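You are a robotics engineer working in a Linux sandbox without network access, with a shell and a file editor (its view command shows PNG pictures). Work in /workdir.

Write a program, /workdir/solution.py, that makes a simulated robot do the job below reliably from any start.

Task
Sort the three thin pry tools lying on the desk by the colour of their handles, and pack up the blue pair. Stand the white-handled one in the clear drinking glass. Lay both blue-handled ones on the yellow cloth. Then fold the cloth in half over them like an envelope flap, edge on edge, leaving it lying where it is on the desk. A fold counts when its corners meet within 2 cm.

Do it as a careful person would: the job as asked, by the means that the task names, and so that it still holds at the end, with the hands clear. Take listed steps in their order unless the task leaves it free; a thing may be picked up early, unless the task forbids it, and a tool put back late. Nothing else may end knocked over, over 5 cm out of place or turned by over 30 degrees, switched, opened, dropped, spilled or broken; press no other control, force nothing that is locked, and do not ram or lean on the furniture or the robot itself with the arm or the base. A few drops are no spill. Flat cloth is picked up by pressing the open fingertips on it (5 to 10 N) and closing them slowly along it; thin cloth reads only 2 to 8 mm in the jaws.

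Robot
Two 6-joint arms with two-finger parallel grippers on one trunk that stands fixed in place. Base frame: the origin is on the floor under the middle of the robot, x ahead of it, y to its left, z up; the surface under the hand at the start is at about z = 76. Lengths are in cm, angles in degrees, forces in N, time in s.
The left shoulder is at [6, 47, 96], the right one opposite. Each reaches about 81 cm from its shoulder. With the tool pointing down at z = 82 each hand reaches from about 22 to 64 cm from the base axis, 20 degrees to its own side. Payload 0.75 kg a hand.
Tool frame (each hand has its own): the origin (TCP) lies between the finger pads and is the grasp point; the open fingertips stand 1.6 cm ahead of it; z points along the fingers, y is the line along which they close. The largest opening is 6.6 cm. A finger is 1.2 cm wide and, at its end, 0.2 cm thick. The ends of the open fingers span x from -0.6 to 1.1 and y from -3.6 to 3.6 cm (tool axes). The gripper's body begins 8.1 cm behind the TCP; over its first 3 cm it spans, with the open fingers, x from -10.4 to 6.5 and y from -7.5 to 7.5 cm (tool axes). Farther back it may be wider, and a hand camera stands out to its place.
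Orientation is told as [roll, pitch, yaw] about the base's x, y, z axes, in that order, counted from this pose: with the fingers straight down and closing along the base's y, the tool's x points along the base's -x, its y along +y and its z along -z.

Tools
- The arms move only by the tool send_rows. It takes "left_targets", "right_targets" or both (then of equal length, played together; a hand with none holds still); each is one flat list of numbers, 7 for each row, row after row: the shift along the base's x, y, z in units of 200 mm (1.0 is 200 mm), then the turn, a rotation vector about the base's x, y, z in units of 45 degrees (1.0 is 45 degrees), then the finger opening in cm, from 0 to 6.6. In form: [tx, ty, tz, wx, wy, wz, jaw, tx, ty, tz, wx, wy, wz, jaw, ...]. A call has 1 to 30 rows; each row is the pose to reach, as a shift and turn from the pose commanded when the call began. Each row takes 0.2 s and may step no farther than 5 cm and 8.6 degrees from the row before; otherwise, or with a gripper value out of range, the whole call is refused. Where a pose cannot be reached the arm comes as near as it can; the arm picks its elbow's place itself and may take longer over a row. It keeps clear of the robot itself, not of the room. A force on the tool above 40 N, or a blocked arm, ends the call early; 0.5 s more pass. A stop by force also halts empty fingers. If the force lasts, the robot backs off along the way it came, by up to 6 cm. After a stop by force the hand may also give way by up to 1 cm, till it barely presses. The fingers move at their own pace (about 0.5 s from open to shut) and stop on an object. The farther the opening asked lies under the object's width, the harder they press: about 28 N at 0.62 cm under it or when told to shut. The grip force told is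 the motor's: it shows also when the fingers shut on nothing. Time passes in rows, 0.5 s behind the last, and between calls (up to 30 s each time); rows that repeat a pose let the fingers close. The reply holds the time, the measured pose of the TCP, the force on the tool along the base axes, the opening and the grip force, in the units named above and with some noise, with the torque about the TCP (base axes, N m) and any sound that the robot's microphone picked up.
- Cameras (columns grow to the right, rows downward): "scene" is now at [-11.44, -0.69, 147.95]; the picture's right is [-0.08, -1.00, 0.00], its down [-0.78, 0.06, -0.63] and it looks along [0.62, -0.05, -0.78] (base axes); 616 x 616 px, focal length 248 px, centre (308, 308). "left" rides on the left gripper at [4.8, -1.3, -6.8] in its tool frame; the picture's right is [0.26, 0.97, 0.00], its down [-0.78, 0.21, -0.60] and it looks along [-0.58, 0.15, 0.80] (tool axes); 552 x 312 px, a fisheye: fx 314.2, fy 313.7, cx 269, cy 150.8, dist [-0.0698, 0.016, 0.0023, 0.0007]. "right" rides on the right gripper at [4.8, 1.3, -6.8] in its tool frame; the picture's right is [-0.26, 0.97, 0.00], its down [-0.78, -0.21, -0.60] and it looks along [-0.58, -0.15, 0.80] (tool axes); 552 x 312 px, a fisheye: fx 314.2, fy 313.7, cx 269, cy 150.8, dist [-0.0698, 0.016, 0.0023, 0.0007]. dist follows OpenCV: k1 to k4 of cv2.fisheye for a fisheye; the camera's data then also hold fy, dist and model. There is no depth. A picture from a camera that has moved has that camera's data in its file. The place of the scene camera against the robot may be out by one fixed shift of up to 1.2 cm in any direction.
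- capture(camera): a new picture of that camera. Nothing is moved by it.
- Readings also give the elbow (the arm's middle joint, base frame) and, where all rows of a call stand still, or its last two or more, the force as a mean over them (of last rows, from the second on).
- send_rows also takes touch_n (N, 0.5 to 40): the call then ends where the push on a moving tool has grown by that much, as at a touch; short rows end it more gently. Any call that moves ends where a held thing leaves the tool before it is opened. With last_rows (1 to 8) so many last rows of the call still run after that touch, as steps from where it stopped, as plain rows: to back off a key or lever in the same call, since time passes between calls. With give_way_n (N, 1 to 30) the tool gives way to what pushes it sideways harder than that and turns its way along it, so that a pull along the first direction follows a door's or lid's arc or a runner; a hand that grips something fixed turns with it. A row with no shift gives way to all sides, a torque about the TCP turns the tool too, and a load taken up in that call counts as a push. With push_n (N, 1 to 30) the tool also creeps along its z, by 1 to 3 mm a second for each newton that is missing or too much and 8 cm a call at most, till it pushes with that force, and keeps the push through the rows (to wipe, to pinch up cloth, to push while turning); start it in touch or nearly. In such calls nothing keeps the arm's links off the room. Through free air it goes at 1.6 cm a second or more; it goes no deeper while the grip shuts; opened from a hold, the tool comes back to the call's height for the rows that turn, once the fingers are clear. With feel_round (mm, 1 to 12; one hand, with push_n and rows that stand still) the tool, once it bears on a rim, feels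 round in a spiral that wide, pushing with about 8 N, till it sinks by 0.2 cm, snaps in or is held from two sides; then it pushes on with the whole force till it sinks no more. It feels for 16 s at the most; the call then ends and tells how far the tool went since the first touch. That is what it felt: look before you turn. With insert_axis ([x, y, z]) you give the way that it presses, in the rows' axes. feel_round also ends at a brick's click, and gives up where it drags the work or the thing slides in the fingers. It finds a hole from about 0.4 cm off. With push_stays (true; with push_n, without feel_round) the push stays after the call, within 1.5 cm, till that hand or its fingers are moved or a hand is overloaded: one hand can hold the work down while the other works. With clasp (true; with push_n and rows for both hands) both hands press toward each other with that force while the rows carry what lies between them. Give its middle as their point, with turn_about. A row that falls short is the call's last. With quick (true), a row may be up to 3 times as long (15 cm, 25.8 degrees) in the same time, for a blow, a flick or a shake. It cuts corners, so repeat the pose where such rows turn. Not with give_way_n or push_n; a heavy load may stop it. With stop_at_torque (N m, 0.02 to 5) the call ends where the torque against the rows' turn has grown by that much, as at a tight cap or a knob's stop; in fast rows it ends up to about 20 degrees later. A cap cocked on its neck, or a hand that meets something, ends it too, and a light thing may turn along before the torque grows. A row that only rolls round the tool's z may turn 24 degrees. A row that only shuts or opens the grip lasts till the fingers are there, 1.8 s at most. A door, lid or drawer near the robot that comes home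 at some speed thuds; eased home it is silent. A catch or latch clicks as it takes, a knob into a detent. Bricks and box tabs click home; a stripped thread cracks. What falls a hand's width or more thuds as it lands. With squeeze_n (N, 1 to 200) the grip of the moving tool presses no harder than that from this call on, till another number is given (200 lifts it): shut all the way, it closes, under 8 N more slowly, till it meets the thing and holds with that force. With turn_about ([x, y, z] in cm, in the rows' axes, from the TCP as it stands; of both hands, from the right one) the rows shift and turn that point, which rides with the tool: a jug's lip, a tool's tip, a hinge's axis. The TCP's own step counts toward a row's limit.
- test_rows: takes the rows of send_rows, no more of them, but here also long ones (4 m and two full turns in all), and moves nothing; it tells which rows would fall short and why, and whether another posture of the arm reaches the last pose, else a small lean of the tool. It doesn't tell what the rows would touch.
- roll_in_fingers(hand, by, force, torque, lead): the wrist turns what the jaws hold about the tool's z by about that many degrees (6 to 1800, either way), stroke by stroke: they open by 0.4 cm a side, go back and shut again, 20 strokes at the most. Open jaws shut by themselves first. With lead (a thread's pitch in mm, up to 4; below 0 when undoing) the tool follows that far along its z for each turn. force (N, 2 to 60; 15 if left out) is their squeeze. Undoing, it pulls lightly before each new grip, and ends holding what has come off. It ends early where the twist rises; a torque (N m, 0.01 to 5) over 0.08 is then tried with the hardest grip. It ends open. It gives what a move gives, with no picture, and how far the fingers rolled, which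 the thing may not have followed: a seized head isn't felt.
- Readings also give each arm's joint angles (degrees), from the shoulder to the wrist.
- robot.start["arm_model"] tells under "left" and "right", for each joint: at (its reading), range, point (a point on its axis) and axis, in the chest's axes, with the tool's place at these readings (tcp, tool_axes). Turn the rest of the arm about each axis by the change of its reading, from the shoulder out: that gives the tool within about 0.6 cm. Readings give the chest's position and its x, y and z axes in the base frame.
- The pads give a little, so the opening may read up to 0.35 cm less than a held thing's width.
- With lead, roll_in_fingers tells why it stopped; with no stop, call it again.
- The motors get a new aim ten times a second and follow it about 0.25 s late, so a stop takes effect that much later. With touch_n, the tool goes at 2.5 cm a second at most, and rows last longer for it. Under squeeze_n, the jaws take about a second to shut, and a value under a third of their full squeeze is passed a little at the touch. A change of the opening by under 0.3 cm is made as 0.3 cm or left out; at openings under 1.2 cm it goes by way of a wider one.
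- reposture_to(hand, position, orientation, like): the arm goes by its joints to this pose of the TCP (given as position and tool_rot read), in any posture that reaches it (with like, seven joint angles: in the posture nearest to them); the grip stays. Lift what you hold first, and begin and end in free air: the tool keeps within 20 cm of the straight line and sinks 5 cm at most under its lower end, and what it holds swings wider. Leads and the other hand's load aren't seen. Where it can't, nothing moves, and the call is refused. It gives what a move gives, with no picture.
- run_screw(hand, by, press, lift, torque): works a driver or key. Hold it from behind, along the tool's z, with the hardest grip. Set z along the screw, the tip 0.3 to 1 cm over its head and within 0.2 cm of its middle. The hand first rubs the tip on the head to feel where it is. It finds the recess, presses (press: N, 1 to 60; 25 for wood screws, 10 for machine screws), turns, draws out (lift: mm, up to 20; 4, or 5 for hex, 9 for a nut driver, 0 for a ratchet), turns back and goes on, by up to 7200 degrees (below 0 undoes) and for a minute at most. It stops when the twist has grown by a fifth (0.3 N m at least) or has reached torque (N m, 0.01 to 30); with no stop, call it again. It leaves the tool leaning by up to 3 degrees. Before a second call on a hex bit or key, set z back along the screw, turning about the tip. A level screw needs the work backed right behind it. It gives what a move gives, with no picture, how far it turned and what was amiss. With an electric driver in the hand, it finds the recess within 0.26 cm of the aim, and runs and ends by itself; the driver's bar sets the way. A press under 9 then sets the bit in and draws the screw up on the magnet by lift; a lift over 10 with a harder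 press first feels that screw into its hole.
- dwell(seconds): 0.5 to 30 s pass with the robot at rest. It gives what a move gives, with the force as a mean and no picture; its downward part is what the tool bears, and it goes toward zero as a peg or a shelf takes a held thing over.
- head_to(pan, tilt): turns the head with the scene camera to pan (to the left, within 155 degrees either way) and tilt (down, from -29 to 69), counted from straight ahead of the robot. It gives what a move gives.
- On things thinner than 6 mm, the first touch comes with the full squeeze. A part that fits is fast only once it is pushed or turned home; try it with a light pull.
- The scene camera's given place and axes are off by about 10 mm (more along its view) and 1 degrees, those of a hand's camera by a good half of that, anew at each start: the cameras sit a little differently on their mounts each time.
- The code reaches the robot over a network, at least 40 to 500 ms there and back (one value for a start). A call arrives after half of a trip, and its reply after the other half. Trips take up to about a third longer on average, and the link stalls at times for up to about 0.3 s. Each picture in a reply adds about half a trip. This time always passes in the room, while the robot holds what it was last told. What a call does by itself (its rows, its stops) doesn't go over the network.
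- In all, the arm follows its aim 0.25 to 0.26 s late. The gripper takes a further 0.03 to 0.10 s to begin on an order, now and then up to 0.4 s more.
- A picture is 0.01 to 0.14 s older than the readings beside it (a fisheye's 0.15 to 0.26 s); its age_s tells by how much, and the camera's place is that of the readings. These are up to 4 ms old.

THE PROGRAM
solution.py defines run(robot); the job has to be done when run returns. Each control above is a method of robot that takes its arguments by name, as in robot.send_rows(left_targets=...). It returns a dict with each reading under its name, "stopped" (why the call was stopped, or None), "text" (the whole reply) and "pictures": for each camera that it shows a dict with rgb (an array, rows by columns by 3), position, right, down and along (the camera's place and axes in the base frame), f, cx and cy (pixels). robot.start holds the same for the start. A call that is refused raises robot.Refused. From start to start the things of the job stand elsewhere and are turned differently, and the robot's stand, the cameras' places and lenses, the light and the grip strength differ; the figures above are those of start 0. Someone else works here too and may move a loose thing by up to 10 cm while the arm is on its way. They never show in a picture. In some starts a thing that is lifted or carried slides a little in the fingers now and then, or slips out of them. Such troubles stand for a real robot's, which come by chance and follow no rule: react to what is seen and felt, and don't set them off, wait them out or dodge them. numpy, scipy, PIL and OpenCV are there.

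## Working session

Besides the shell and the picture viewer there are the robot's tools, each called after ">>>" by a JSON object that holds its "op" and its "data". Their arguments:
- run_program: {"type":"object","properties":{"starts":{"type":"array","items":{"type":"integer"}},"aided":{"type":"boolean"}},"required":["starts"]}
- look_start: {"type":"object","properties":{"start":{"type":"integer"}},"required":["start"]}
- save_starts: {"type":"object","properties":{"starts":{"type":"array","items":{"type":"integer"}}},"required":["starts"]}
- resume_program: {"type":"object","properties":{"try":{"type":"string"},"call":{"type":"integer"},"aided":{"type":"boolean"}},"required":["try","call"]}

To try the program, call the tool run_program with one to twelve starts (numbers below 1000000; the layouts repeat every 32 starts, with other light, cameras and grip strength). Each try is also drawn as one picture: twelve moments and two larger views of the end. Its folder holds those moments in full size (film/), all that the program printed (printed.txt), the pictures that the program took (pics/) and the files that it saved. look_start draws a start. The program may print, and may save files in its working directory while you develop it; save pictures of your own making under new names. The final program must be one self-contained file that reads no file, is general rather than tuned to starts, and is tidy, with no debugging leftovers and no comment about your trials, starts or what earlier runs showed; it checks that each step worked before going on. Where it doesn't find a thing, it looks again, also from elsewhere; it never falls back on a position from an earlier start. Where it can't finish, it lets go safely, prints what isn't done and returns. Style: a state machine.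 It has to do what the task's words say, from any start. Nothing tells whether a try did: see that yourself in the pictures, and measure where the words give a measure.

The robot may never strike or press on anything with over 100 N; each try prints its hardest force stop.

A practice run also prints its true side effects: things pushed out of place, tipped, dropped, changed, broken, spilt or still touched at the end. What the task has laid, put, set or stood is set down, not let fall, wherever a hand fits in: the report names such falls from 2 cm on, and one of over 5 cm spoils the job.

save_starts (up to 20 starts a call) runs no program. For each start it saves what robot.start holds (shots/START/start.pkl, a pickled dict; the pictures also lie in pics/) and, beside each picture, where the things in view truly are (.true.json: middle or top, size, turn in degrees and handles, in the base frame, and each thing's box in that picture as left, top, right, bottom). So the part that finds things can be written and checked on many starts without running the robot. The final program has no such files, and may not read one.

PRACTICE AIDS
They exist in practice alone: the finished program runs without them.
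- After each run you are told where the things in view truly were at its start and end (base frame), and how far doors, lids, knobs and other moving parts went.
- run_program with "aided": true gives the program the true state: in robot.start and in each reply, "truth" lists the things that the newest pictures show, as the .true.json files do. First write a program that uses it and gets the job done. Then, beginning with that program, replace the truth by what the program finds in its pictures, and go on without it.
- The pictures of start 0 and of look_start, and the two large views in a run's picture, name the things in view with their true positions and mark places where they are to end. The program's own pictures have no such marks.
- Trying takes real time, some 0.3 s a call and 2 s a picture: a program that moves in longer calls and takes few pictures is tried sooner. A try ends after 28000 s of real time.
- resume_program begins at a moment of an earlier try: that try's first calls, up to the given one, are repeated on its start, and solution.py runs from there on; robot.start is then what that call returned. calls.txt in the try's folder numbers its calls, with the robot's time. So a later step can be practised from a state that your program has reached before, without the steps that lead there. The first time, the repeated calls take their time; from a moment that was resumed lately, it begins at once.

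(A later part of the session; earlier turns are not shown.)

>>> {"op": "run_program", "data": {"starts": [2009,2005,1365,1369,1397,1401,1429,1433]}}

```text
start 2009: the program ran to its end; ended at 322 s after 286 calls; force stops 0; side effects: none; picture: runs/076_start2009/film.png
truly, at the start (base frame, cm): pry tool middle [30.3, 19.0, 76.4], turned -90.0 degrees; pry tool middle [30.3, 14.0, 76.4], turned -90.0 degrees; microfibre cloth middle [40.3, -12.3, 76.3], its own corners [[23.8, 4.7, 76.3], [23.5, -27.7, 76.4], [55.8, -28.5, 76.5], [56.0, 3.7, 76.7]], 100% lying open; pry tool middle [30.3, 9.0, 76.4], turned -90.0 degrees; right desk area top [40.2, -12.2, 76.0], turned -90.0 degrees; rinsing glass middle [45.1, 19.9, 80.6], turned 154.0 degrees; joystick middle [66.9, 9.8, 89.3], turned to -0.0 degrees (shut 0.0, open -12.0); coin button middle [67.9, 22.0, 87.5], slid to -0.0 (shut 0.0, open 0.3); start button middle [64.6, 2.4, 81.1], slid to -0.0 (shut 0.0, open 0.3); select button middle [67.5, -2.6, 81.1], slid to -0.0 (shut 0.0, open 0.3); arcade control panel middle [72.1, 3.9, 85.3], turned to -0.0 degrees (shut 0.0, open 75.0); circuit board middle [65.9, 34.8, 76.9], turned -38.0 degrees; nippers handle middle [60.3, 41.7, 76.7], turned to -0.0 degrees (shut 0.0, open 14.0); b button middle [72.7, -1.1, 85.8], slid to -0.0 (shut 0.0, open 0.3)
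truly, at the end (base frame, cm): pry tool middle [46.0, 20.7, 82.6], turned -140.0 degrees; beaker top [45.1, 19.9, 77.2], turned 154.0 degrees; microfibre cloth middle [32.7, -11.9, 76.7], its own corners [[24.7, 4.6, 76.3], [24.8, -27.7, 76.5], [24.8, -27.2, 77.4], [25.3, 4.4, 77.2]], 52% lying open; right desk area top [40.2, -12.2, 76.0], turned -90.0 degrees; rinsing glass middle [45.1, 19.9, 80.6], turned 154.0 degrees; task lamp switch middle [54.6, -31.2, 78.8], slid to 0.0 (shut 0.0, open 0.7); nippers handle middle [60.3, 41.7, 76.7], turned to -0.0 degrees (shut 0.0, open 14.0); blue nippers middle [63.2, 40.8, 76.7], turned -129.0 degrees; monitor power button middle [73.3, -44.6, 100.6], slid to -0.0 (shut 0.0, open 0.2); circuit board middle [65.9, 34.8, 76.9], turned -38.0 degrees; joystick middle [66.9, 9.8, 89.3], turned to -0.0 degrees (shut 0.0, open -12.0)
truly, parts that move: joystick turns from 0 (shut) to -12 (open) degrees: -0 at the start, -0 to -0 on the way, -0 at the end; coin button slides from 0 (shut) to 3 (open) mm: -0 at the start, -0 to -0 on the way, -0 at the end; start button slides from 0 (shut) to 3 (open) mm: -0 at the start, -0 to -0 on the way, -0 at the end; select button slides from 0 (shut) to 3 (open) mm: -0 at the start, -0 to -0 on the way, -0 at the end; arcade control panel turns from 0 (shut) to 75 (open) degrees: -0 at the start, -0 to -0 on the way, -0 at the end; nippers handle turns from 0 (shut) to 14 (open) degrees: -0 at the start, -0 to -0 on the way, -0 at the end; b button slides from 0 (shut) to 3 (open) mm: -0 at the start, -0 to -0 on the way, -0 at the end; a button slides from 0 (shut) to 3 (open) mm: -0 at the start, -0 to -0 on the way, -0 at the end
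Done.

start 2005: the program ran to its end; ended at 344 s after 311 calls; force stops 0; side effects: none; picture: runs/076_start2005/film.png
truly, at the start (base frame, cm): pry tool middle [30.3, 24.0, 76.4], turned -90.0 degrees; pry tool middle [30.3, 19.0, 76.4], turned -90.0 degrees; microfibre cloth middle [40.3, -7.3, 76.3], its own corners [[23.8, 9.7, 76.3], [23.5, -22.7, 76.4], [55.8, -23.5, 76.5], [56.0, 8.7, 76.7]], 100% lying open; pry tool middle [30.3, 14.0, 76.4], turned -90.0 degrees; right desk area top [40.2, -7.2, 76.0], turned -90.0 degrees; rinsing glass middle [49.1, 15.3, 80.6], turned -165.0 degrees; coin button middle [67.9, 27.0, 87.5], slid to -0.0 (shut 0.0, open 0.3); joystick middle [66.9, 14.8, 89.3], turned to -0.0 degrees (shut 0.0, open -12.0); nippers handle middle [60.3, 46.7, 76.7], turned to -0.0 degrees (shut 0.0, open 14.0); circuit board middle [65.9, 39.8, 76.9], turned -38.0 degrees; blue nippers middle [63.2, 45.8, 76.7], turned -129.0 degrees; screen link lead middle [78.6, 31.4, 98.8]; arcade control panel middle [72.1, 8.9, 85.3], turned to -0.0 degrees (shut 0.0, open 75.0); video plug middle [69.1, 42.5, 76.8], turned -38.0 degrees; select button middle [67.5, 2.4, 81.1], slid to -0.0 (shut 0.0, open 0.3); board power plug middle [70.2, 40.9, 76.7], turned -38.0 degrees
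truly, at the end (base frame, cm): pry tool middle [50.0, 16.0, 82.6], turned -150.0 degrees; beaker top [49.1, 15.3, 77.2], turned -165.0 degrees; microfibre cloth middle [32.1, -6.6, 76.7], its own corners [[23.8, 9.6, 76.3], [24.7, -22.6, 76.5], [24.3, -22.0, 77.2], [24.1, 9.9, 77.0]], 51% lying open; right desk area top [40.2, -7.2, 76.0], turned -90.0 degrees; rinsing glass middle [49.1, 15.3, 80.6], turned -165.0 degrees; task lamp switch middle [54.6, -26.2, 78.8], slid to 0.0 (shut 0.0, open 0.7); joystick middle [66.9, 14.8, 89.3], turned to -0.0 degrees (shut 0.0, open -12.0); monitor power button middle [73.3, -39.6, 100.6], slid to -0.0 (shut 0.0, open 0.2); wall lamp button middle [63.0, -61.2, 98.2], slid to -0.0 (shut 0.0, open 0.3); blue nippers middle [63.2, 45.8, 76.7], turned -129.0 degrees; circuit board middle [65.9, 39.8, 76.9], turned -38.0 degrees
truly, parts that move: coin button slides from 0 (shut) to 3 (open) mm: -0 at the start, -0 to -0 on the way, -0 at the end; joystick turns from 0 (shut) to -12 (open) degrees: -0 at the start, -0 to -0 on the way, -0 at the end; nippers handle turns from 0 (shut) to 14 (open) degrees: -0 at the start, -0 to -0 on the way, -0 at the end; arcade control panel turns from 0 (shut) to 75 (open) degrees: -0 at the start, -0 to -0 on the way, -0 at the end; select button slides from 0 (shut) to 3 (open) mm: -0 at the start, -0 to -0 on the way, -0 at the end; b button slides from 0 (shut) to 3 (open) mm: -0 at the start, -0 to -0 on the way, -0 at the end; a button slides from 0 (shut) to 3 (open) mm: -0 at the start, -0 to -0 on the way, -0 at the end; r button slides from 0 (shut) to 3 (open) mm: -0 at the start, -0 to -0 on the way, -0 at the end
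Done.

start 1365: the program ran to its end; ended at 453 s after 335 calls; force stops 0; side effects: none; picture: runs/076_start1365/film.png
truly, at the start (base frame, cm): pry tool middle [30.3, 24.0, 76.4], turned -90.0 degrees; beaker top [49.1, 15.3, 77.2], turned -165.0 degrees; pry tool middle [30.3, 19.0, 76.4], turned -90.0 degrees; microfibre cloth middle [40.3, -7.3, 76.3], its own corners [[23.8, 9.7, 76.3], [23.5, -22.7, 76.4], [55.8, -23.5, 76.5], [56.0, 8.7, 76.7]], 100% lying open; pry tool middle [30.3, 14.0, 76.4], turned -90.0 degrees; right desk area top [40.2, -7.2, 76.0], turned -90.0 degrees; rinsing glass middle [49.1, 15.3, 80.6], turned -165.0 degrees; coin button middle [67.9, 27.0, 87.5], slid to -0.0 (shut 0.0, open 0.3); task lamp switch middle [54.6, -26.2, 78.8], slid to 0.0 (shut 0.0, open 0.7); joystick middle [66.9, 14.8, 89.3], turned to -0.0 degrees (shut 0.0, open -12.0); screen link lead middle [78.6, 31.4, 98.8]; nippers handle middle [60.3, 46.7, 76.7], turned to -0.0 degrees (shut 0.0, open 14.0); circuit board middle [65.9, 39.8, 76.9], turned -38.0 degrees; blue nippers middle [63.2, 45.8, 76.7], turned -129.0 degrees; select button middle [67.5, 2.4, 81.1], slid to -0.0 (shut 0.0, open 0.3); arcade control panel middle [72.1, 8.9, 85.3], turned to -0.0 degrees (shut 0.0, open 75.0)
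truly, at the end (base frame, cm): pry tool middle [49.9, 16.2, 82.6], turned 132.0 degrees; microfibre cloth middle [32.0, -6.2, 76.7], its own corners [[21.7, 8.7, 76.3], [26.1, -23.1, 76.5], [26.0, -22.4, 77.3], [22.6, 9.3, 77.4]], 52% lying open; right desk area top [40.2, -7.2, 76.0], turned -90.0 degrees; task lamp switch middle [54.6, -26.2, 78.8], slid to 0.0 (shut 0.0, open 0.7); rinsing glass middle [49.1, 15.3, 80.6], turned -165.0 degrees; joystick middle [66.9, 14.8, 89.3], turned to -0.0 degrees (shut 0.0, open -12.0); monitor power button middle [73.3, -39.6, 100.6], slid to -0.0 (shut 0.0, open 0.2); wall lamp button middle [63.0, -61.2, 98.2], slid to -0.0 (shut 0.0, open 0.3); blue nippers middle [63.2, 45.8, 76.7], turned -129.0 degrees; circuit board middle [65.9, 39.8, 76.9], turned -38.0 degrees
truly, parts that move: coin button slides from 0 (shut) to 3 (open) mm: -0 at the start, -0 to -0 on the way, -0 at the end; task lamp switch slides from 0 (shut) to 7 (open) mm: 0 at the start, 0 to 0 on the way, 0 at the end; joystick turns from 0 (shut) to -12 (open) degrees: -0 at the start, -0 to -0 on the way, -0 at the end; nippers handle turns from 0 (shut) to 14 (open) degrees: -0 at the start, -0 to -0 on the way, -0 at the end; select button slides from 0 (shut) to 3 (open) mm: -0 at the start, -0 to -0 on the way, -0 at the end; arcade control panel turns from 0 (shut) to 75 (open) degrees: -0 at the start, -0 to -0 on the way, -0 at the end; b button slides from 0 (shut) to 3 (open) mm: -0 at the start, -0 to -0 on the way, -0 at the end; a button slides from 0 (shut) to 3 (open) mm: -0 at the start, -0 to -0 on the way, -0 at the end
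pick_blue: the blue tool is not where it was
Done.

start 1369: the program ran to its end; ended at 368 s after 297 calls; force stops 0; side effects: none; picture: runs/076_start1369/film.png
truly, at the start (base frame, cm): pry tool middle [30.3, 19.0, 76.4], turned -90.0 degrees; beaker top [45.1, 19.9, 77.2], turned 154.0 degrees; pry tool middle [30.3, 14.0, 76.4], turned -90.0 degrees; microfibre cloth middle [40.3, -12.3, 76.3], its own corners [[23.8, 4.7, 76.3], [23.5, -27.7, 76.4], [55.8, -28.5, 76.5], [56.0, 3.8, 76.7]], 100% lying open; pry tool middle [30.3, 9.0, 76.4], turned -90.0 degrees; right desk area top [40.2, -12.2, 76.0], turned -90.0 degrees; rinsing glass middle [45.1, 19.9, 80.6], turned 154.0 degrees; task lamp switch middle [54.6, -31.2, 78.8], slid to 0.0 (shut 0.0, open 0.7); start button middle [64.6, 2.4, 81.1], slid to -0.0 (shut 0.0, open 0.3); coin button middle [67.9, 22.0, 87.5], slid to -0.0 (shut 0.0, open 0.3); joystick middle [66.9, 9.8, 89.3], turned to -0.0 degrees (shut 0.0, open -12.0); select button middle [67.5, -2.5, 81.1], slid to -0.0 (shut 0.0, open 0.3); b button middle [72.7, -1.1, 85.8], slid to -0.0 (shut 0.0, open 0.3); arcade control panel middle [72.1, 3.9, 85.3], turned to -0.0 degrees (shut 0.0, open 75.0); a button middle [74.9, -4.2, 86.0], slid to -0.0 (shut 0.0, open 0.3); nippers handle middle [60.3, 41.7, 76.7], turned to -0.0 degrees (shut 0.0, open 14.0)
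truly, at the end (base frame, cm): pry tool middle [45.8, 20.8, 82.6], turned 147.0 degrees; beaker top [45.1, 19.9, 77.2], turned 154.0 degrees; microfibre cloth middle [32.4, -11.8, 76.7], its own corners [[25.0, 4.8, 76.3], [24.5, -27.5, 76.5], [25.0, -27.5, 77.3], [24.3, 4.6, 77.0]], 52% lying open; right desk area top [40.2, -12.2, 76.0], turned -90.0 degrees; rinsing glass middle [45.1, 19.9, 80.6], turned 154.0 degrees; nippers handle middle [60.3, 41.7, 76.7], turned to -0.0 degrees (shut 0.0, open 14.0); blue nippers middle [63.2, 40.8, 76.7], turned -129.0 degrees; circuit board middle [65.9, 34.8, 76.9], turned -38.0 degrees; monitor power button middle [73.3, -44.6, 100.6], slid to -0.0 (shut 0.0, open 0.2); joystick middle [66.9, 9.8, 89.3], turned to -0.0 degrees (shut 0.0, open -12.0)
truly, parts that move: task lamp switch slides from 0 (shut) to 7 (open) mm: 0 at the start, 0 to 0 on the way, 0 at the end; start button slides from 0 (shut) to 3 (open) mm: -0 at the start, -0 to -0 on the way, -0 at the end; coin button slides from 0 (shut) to 3 (open) mm: -0 at the start, -0 to -0 on the way, -0 at the end; joystick turns from 0 (shut) to -12 (open) degrees: -0 at the start, -0 to -0 on the way, -0 at the end; select button slides from 0 (shut) to 3 (open) mm: -0 at the start, -0 to -0 on the way, -0 at the end; b button slides from 0 (shut) to 3 (open) mm: -0 at the start, -0 to -0 on the way, -0 at the end; arcade control panel turns from 0 (shut) to 75 (open) degrees: -0 at the start, -0 to -0 on the way, -0 at the end; a button slides from 0 (shut) to 3 (open) mm: -0 at the start, -0 to -0 on the way, -0 at the end
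Done.

start 1397: the program ran to its end; ended at 471 s after 372 calls; force stops 0; side effects: none; picture: runs/076_start1397/film.png
truly, at the start (base frame, cm): pry tool middle [30.3, 24.0, 76.4], turned -90.0 degrees; pry tool middle [30.3, 19.0, 76.4], turned -90.0 degrees; microfibre cloth middle [40.3, -7.3, 76.3], its own corners [[23.8, 9.7, 76.3], [23.5, -22.7, 76.4], [55.8, -23.5, 76.5], [56.0, 8.8, 76.7]], 100% lying open; pry tool middle [30.3, 14.0, 76.4], turned -90.0 degrees; right desk area top [40.2, -7.2, 76.0], turned -90.0 degrees; rinsing glass middle [49.1, 15.3, 80.6], turned -165.0 degrees; joystick middle [66.9, 14.8, 89.3], turned to -0.0 degrees (shut 0.0, open -12.0); coin button middle [67.9, 27.0, 87.5], slid to -0.0 (shut 0.0, open 0.3); start button middle [64.6, 7.4, 81.1], slid to -0.0 (shut 0.0, open 0.3); arcade control panel middle [72.1, 8.9, 85.3], turned to -0.0 degrees (shut 0.0, open 75.0); select button middle [67.5, 2.5, 81.1], slid to -0.0 (shut 0.0, open 0.3); task lamp switch middle [54.6, -26.2, 78.8], slid to 0.0 (shut 0.0, open 0.7); circuit board middle [65.9, 39.8, 76.9], turned -38.0 degrees; b button middle [72.7, 3.9, 85.8], slid to -0.0 (shut 0.0, open 0.3); nippers handle middle [60.3, 46.7, 76.7], turned to -0.0 degrees (shut 0.0, open 14.0); screen link lead middle [78.6, 31.4, 98.8]
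truly, at the end (base frame, cm): pry tool middle [49.9, 16.3, 82.6], turned 176.0 degrees; microfibre cloth middle [31.9, -6.6, 76.7], its own corners [[23.2, 9.3, 76.3], [24.8, -22.8, 76.4], [24.3, -22.1, 77.4], [23.8, 9.4, 77.8]], 52% lying open; right desk area top [40.2, -7.2, 76.0], turned -90.0 degrees; rinsing glass middle [49.1, 15.3, 80.6], turned -165.0 degrees; task lamp switch middle [54.6, -26.2, 78.8], slid to 0.0 (shut 0.0, open 0.7); joystick middle [66.9, 14.8, 89.3], turned to -0.0 degrees (shut 0.0, open -12.0); monitor power button middle [73.3, -39.6, 100.6], slid to -0.0 (shut 0.0, open 0.2); wall lamp button middle [63.0, -61.1, 98.2], slid to -0.0 (shut 0.0, open 0.3); blue nippers middle [63.2, 45.8, 76.7], turned -129.0 degrees; circuit board middle [65.9, 39.8, 76.9], turned -38.0 degrees
truly, parts that move: joystick turns from 0 (shut) to -12 (open) degrees: -0 at the start, -0 to -0 on the way, -0 at the end; coin button slides from 0 (shut) to 3 (open) mm: -0 at the start, -0 to -0 on the way, -0 at the end; start button slides from 0 (shut) to 3 (open) mm: -0 at the start, -0 to -0 on the way, -0 at the end; arcade control panel turns from 0 (shut) to 75 (open) degrees: -0 at the start, -0 to -0 on the way, -0 at the end; select button slides from 0 (shut) to 3 (open) mm: -0 at the start, -0 to -0 on the way, -0 at the end; task lamp switch slides from 0 (shut) to 7 (open) mm: 0 at the start, 0 to 0 on the way, 0 at the end; b button slides from 0 (shut) to 3 (open) mm: -0 at the start, -0 to -0 on the way, -0 at the end; nippers handle turns from 0 (shut) to 14 (open) degrees: -0 at the start, -0 to -0 on the way, -0 at the end
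pick_white: the white tool is not where it was
pick_white: stopped in row 4 (left hand): the held thing left the tool; the commanded pose is now the measured one
Done.

start 1401: the program ran to its end; ended at 419 s after 305 calls; force stops 0; side effects: none; picture: runs/076_start1401/film.png
truly, at the start (base frame, cm): pry tool middle [30.3, 19.0, 76.4], turned -90.0 degrees; beaker top [45.1, 19.9, 77.2], turned 154.0 degrees; pry tool middle [30.3, 14.0, 76.4], turned -90.0 degrees; microfibre cloth middle [40.3, -12.3, 76.3], its own corners [[23.8, 4.7, 76.3], [23.5, -27.7, 76.4], [55.8, -28.5, 76.5], [56.0, 3.8, 76.7]], 100% lying open; pry tool middle [30.3, 9.0, 76.4], turned -90.0 degrees; right desk area top [40.2, -12.2, 76.0], turned -90.0 degrees; rinsing glass middle [45.1, 19.9, 80.6], turned 154.0 degrees; coin button middle [67.9, 22.0, 87.5], slid to -0.0 (shut 0.0, open 0.3); nippers handle middle [60.3, 41.7, 76.7], turned to -0.0 degrees (shut 0.0, open 14.0); blue nippers middle [63.2, 40.8, 76.7], turned -129.0 degrees; circuit board middle [65.9, 34.8, 76.9], turned -38.0 degrees; joystick middle [66.9, 9.8, 89.3], turned to -0.0 degrees (shut 0.0, open -12.0); task lamp switch middle [54.6, -31.2, 78.8], slid to 0.0 (shut 0.0, open 0.7); video plug middle [69.1, 37.5, 76.8], turned -38.0 degrees; screen link lead middle [78.6, 26.4, 98.8]; board power plug middle [70.2, 36.0, 76.7], turned -38.0 degrees
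truly, at the end (base frame, cm): pry tool middle [45.6, 20.9, 82.6], turned 169.0 degrees; beaker top [45.1, 19.9, 77.2], turned 154.0 degrees; microfibre cloth middle [31.7, -10.9, 76.7], its own corners [[24.6, 5.6, 76.3], [23.8, -26.7, 76.5], [23.7, -26.4, 77.4], [23.7, 5.6, 77.1]], 52% lying open; right desk area top [40.2, -12.2, 76.0], turned -90.0 degrees; rinsing glass middle [45.1, 19.9, 80.6], turned 154.0 degrees; nippers handle middle [60.3, 41.7, 76.7], turned to -0.0 degrees (shut 0.0, open 14.0); blue nippers middle [63.2, 40.8, 76.7], turned -129.0 degrees; circuit board middle [65.9, 34.8, 76.9], turned -38.0 degrees; monitor power button middle [73.3, -44.6, 100.6], slid to -0.0 (shut 0.0, open 0.2); joystick middle [66.9, 9.8, 89.3], turned to -0.0 degrees (shut 0.0, open -12.0)
truly, parts that move: coin button slides from 0 (shut) to 3 (open) mm: -0 at the start, -0 to -0 on the way, -0 at the end; nippers handle turns from 0 (shut) to 14 (open) degrees: -0 at the start, -0 to -0 on the way, -0 at the end; joystick turns from 0 (shut) to -12 (open) degrees: -0 at the start, -0 to -0 on the way, -0 at the end; task lamp switch slides from 0 (shut) to 7 (open) mm: 0 at the start, 0 to 0 on the way, 0 at the end; start button slides from 0 (shut) to 3 (open) mm: -0 at the start, -0 to -0 on the way, -0 at the end; select button slides from 0 (shut) to 3 (open) mm: -0 at the start, -0 to -0 on the way, -0 at the end; b button slides from 0 (shut) to 3 (open) mm: -0 at the start, -0 to -0 on the way, -0 at the end; a button slides from 0 (shut) to 3 (open) mm: -0 at the start, -0 to -0 on the way, -0 at the end
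pick_blue: the blue tool is not where it was
Done.

start 1429: the program ran to its end; ended at 407 s after 310 calls; force stops 0; side effects: none; picture: runs/076_start1429/film.png
truly, at the start (base frame, cm): pry tool middle [30.3, 24.0, 76.4], turned -90.0 degrees; beaker top [49.1, 15.3, 77.2], turned -165.0 degrees; pry tool middle [30.3, 19.0, 76.4], turned -90.0 degrees; microfibre cloth middle [40.3, -7.3, 76.3], its own corners [[23.8, 9.7, 76.3], [23.5, -22.7, 76.4], [55.8, -23.5, 76.5], [56.0, 8.7, 76.7]], 100% lying open; pry tool middle [30.3, 14.0, 76.4], turned -90.0 degrees; right desk area top [40.2, -7.2, 76.0], turned -90.0 degrees; task lamp switch middle [54.6, -26.2, 78.8], slid to 0.0 (shut 0.0, open 0.7); rinsing glass middle [49.1, 15.3, 80.6], turned -165.0 degrees; start button middle [64.6, 7.4, 81.1], slid to -0.0 (shut 0.0, open 0.3); select button middle [67.5, 2.4, 81.1], slid to -0.0 (shut 0.0, open 0.3); joystick middle [66.9, 14.8, 89.3], turned to -0.0 degrees (shut 0.0, open -12.0); b button middle [72.7, 3.9, 85.8], slid to -0.0 (shut 0.0, open 0.3); coin button middle [67.9, 27.0, 87.5], slid to -0.0 (shut 0.0, open 0.3); a button middle [74.9, 0.8, 86.0], slid to -0.0 (shut 0.0, open 0.3); arcade control panel middle [72.1, 8.9, 85.3], turned to -0.0 degrees (shut 0.0, open 75.0); r button middle [76.2, -2.8, 85.6], slid to -0.0 (shut 0.0, open 0.3)
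truly, at the end (base frame, cm): pry tool middle [49.9, 16.2, 82.6], turned 150.0 degrees; beaker top [49.1, 15.3, 77.2], turned -165.0 degrees; microfibre cloth middle [32.1, -6.8, 76.7], its own corners [[24.1, 9.6, 76.3], [24.5, -22.8, 76.4], [24.2, -22.1, 77.5], [24.2, 9.2, 77.9]], 52% lying open; right desk area top [40.2, -7.2, 76.0], turned -90.0 degrees; task lamp switch middle [54.6, -26.2, 78.8], slid to 0.0 (shut 0.0, open 0.7); rinsing glass middle [49.1, 15.3, 80.6], turned -165.0 degrees; joystick middle [66.9, 14.8, 89.3], turned to -0.0 degrees (shut 0.0, open -12.0); monitor power button middle [73.3, -39.6, 100.6], slid to -0.0 (shut 0.0, open 0.2); wall lamp button middle [63.0, -61.2, 98.2], slid to -0.0 (shut 0.0, open 0.3); blue nippers middle [63.2, 45.8, 76.7], turned -129.0 degrees; circuit board middle [65.9, 39.8, 76.9], turned -38.0 degrees
truly, parts that move: task lamp switch slides from 0 (shut) to 7 (open) mm: 0 at the start, 0 to 0 on the way, 0 at the end; start button slides from 0 (shut) to 3 (open) mm: -0 at the start, -0 to -0 on the way, -0 at the end; select button slides from 0 (shut) to 3 (open) mm: -0 at the start, -0 to -0 on the way, -0 at the end; joystick turns from 0 (shut) to -12 (open) degrees: -0 at the start, -0 to -0 on the way, -0 at the end; b button slides from 0 (shut) to 3 (open) mm: -0 at the start, -0 to -0 on the way, -0 at the end; coin button slides from 0 (shut) to 3 (open) mm: -0 at the start, -0 to -0 on the way, -0 at the end; a button slides from 0 (shut) to 3 (open) mm: -0 at the start, -0 to -0 on the way, -0 at the end; arcade control panel turns from 0 (shut) to 75 (open) degrees: -0 at the start, -0 to -0 on the way, -0 at the end
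Done.

start 1433: the program ran to its end; ended at 361 s after 303 calls; force stops 0; side effects: none; picture: runs/076_start1433/film.png
truly, at the start (base frame, cm): pry tool middle [30.3, 19.0, 76.4], turned -90.0 degrees; beaker top [45.1, 19.9, 77.2], turned 154.0 degrees; pry tool middle [30.3, 14.0, 76.4], turned -90.0 degrees; microfibre cloth middle [40.3, -12.3, 76.3], its own corners [[23.8, 4.7, 76.3], [23.5, -27.7, 76.4], [55.8, -28.5, 76.5], [56.0, 3.7, 76.7]], 100% lying open; pry tool middle [30.3, 9.0, 76.4], turned -90.0 degrees; right desk area top [40.2, -12.2, 76.0], turned -90.0 degrees; rinsing glass middle [45.1, 19.9, 80.6], turned 154.0 degrees; joystick middle [66.9, 9.8, 89.3], turned to -0.0 degrees (shut 0.0, open -12.0); coin button middle [67.9, 22.0, 87.5], slid to -0.0 (shut 0.0, open 0.3); task lamp switch middle [54.6, -31.2, 78.8], slid to 0.0 (shut 0.0, open 0.7); start button middle [64.6, 2.4, 81.1], slid to -0.0 (shut 0.0, open 0.3); nippers handle middle [60.3, 41.7, 76.7], turned to -0.0 degrees (shut 0.0, open 14.0); circuit board middle [65.9, 34.8, 76.9], turned -38.0 degrees; blue nippers middle [63.2, 40.8, 76.7], turned -129.0 degrees; arcade control panel middle [72.1, 3.9, 85.3], turned to -0.0 degrees (shut 0.0, open 75.0); screen link lead middle [78.6, 26.4, 98.8]
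truly, at the end (base frame, cm): pry tool middle [45.8, 20.8, 82.6], turned 168.0 degrees; beaker top [45.1, 19.9, 77.2], turned 154.0 degrees; microfibre cloth middle [32.3, -11.8, 76.7], its own corners [[24.7, 4.7, 76.3], [24.6, -27.5, 76.5], [24.4, -27.2, 77.3], [24.7, 4.7, 77.1]], 51% lying open; right desk area top [40.2, -12.2, 76.0], turned -90.0 degrees; rinsing glass middle [45.1, 19.9, 80.6], turned 154.0 degrees; task lamp switch middle [54.6, -31.2, 78.8], slid to 0.0 (shut 0.0, open 0.7); nippers handle middle [60.3, 41.7, 76.7], turned to -0.0 degrees (shut 0.0, open 14.0); blue nippers middle [63.2, 40.8, 76.7], turned -129.0 degrees; circuit board middle [65.9, 34.8, 76.9], turned -38.0 degrees; monitor power button middle [73.3, -44.6, 100.6], slid to -0.0 (shut 0.0, open 0.2); joystick middle [66.9, 9.8, 89.3], turned to -0.0 degrees (shut 0.0, open -12.0)
truly, parts that move: joystick turns from 0 (shut) to -12 (open) degrees: -0 at the start, -0 to -0 on the way, -0 at the end; coin button slides from 0 (shut) to 3 (open) mm: -0 at the start, -0 to -0 on the way, -0 at the end; task lamp switch slides from 0 (shut) to 7 (open) mm: 0 at the start, 0 to 0 on the way, 0 at the end; start button slides from 0 (shut) to 3 (open) mm: -0 at the start, -0 to -0 on the way, -0 at the end; nippers handle turns from 0 (shut) to 14 (open) degrees: -0 at the start, -0 to -0 on the way, -0 at the end; arcade control panel turns from 0 (shut) to 75 (open) degrees: -0 at the start, -0 to -0 on the way, -0 at the end; select button slides from 0 (shut) to 3 (open) mm: -0 at the start, -0 to -0 on the way, -0 at the end; b button slides from 0 (shut) to 3 (open) mm: -0 at the start, -0 to -0 on the way, -0 at the end
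pick_blue: the blue tool is not where it was
Done.
```

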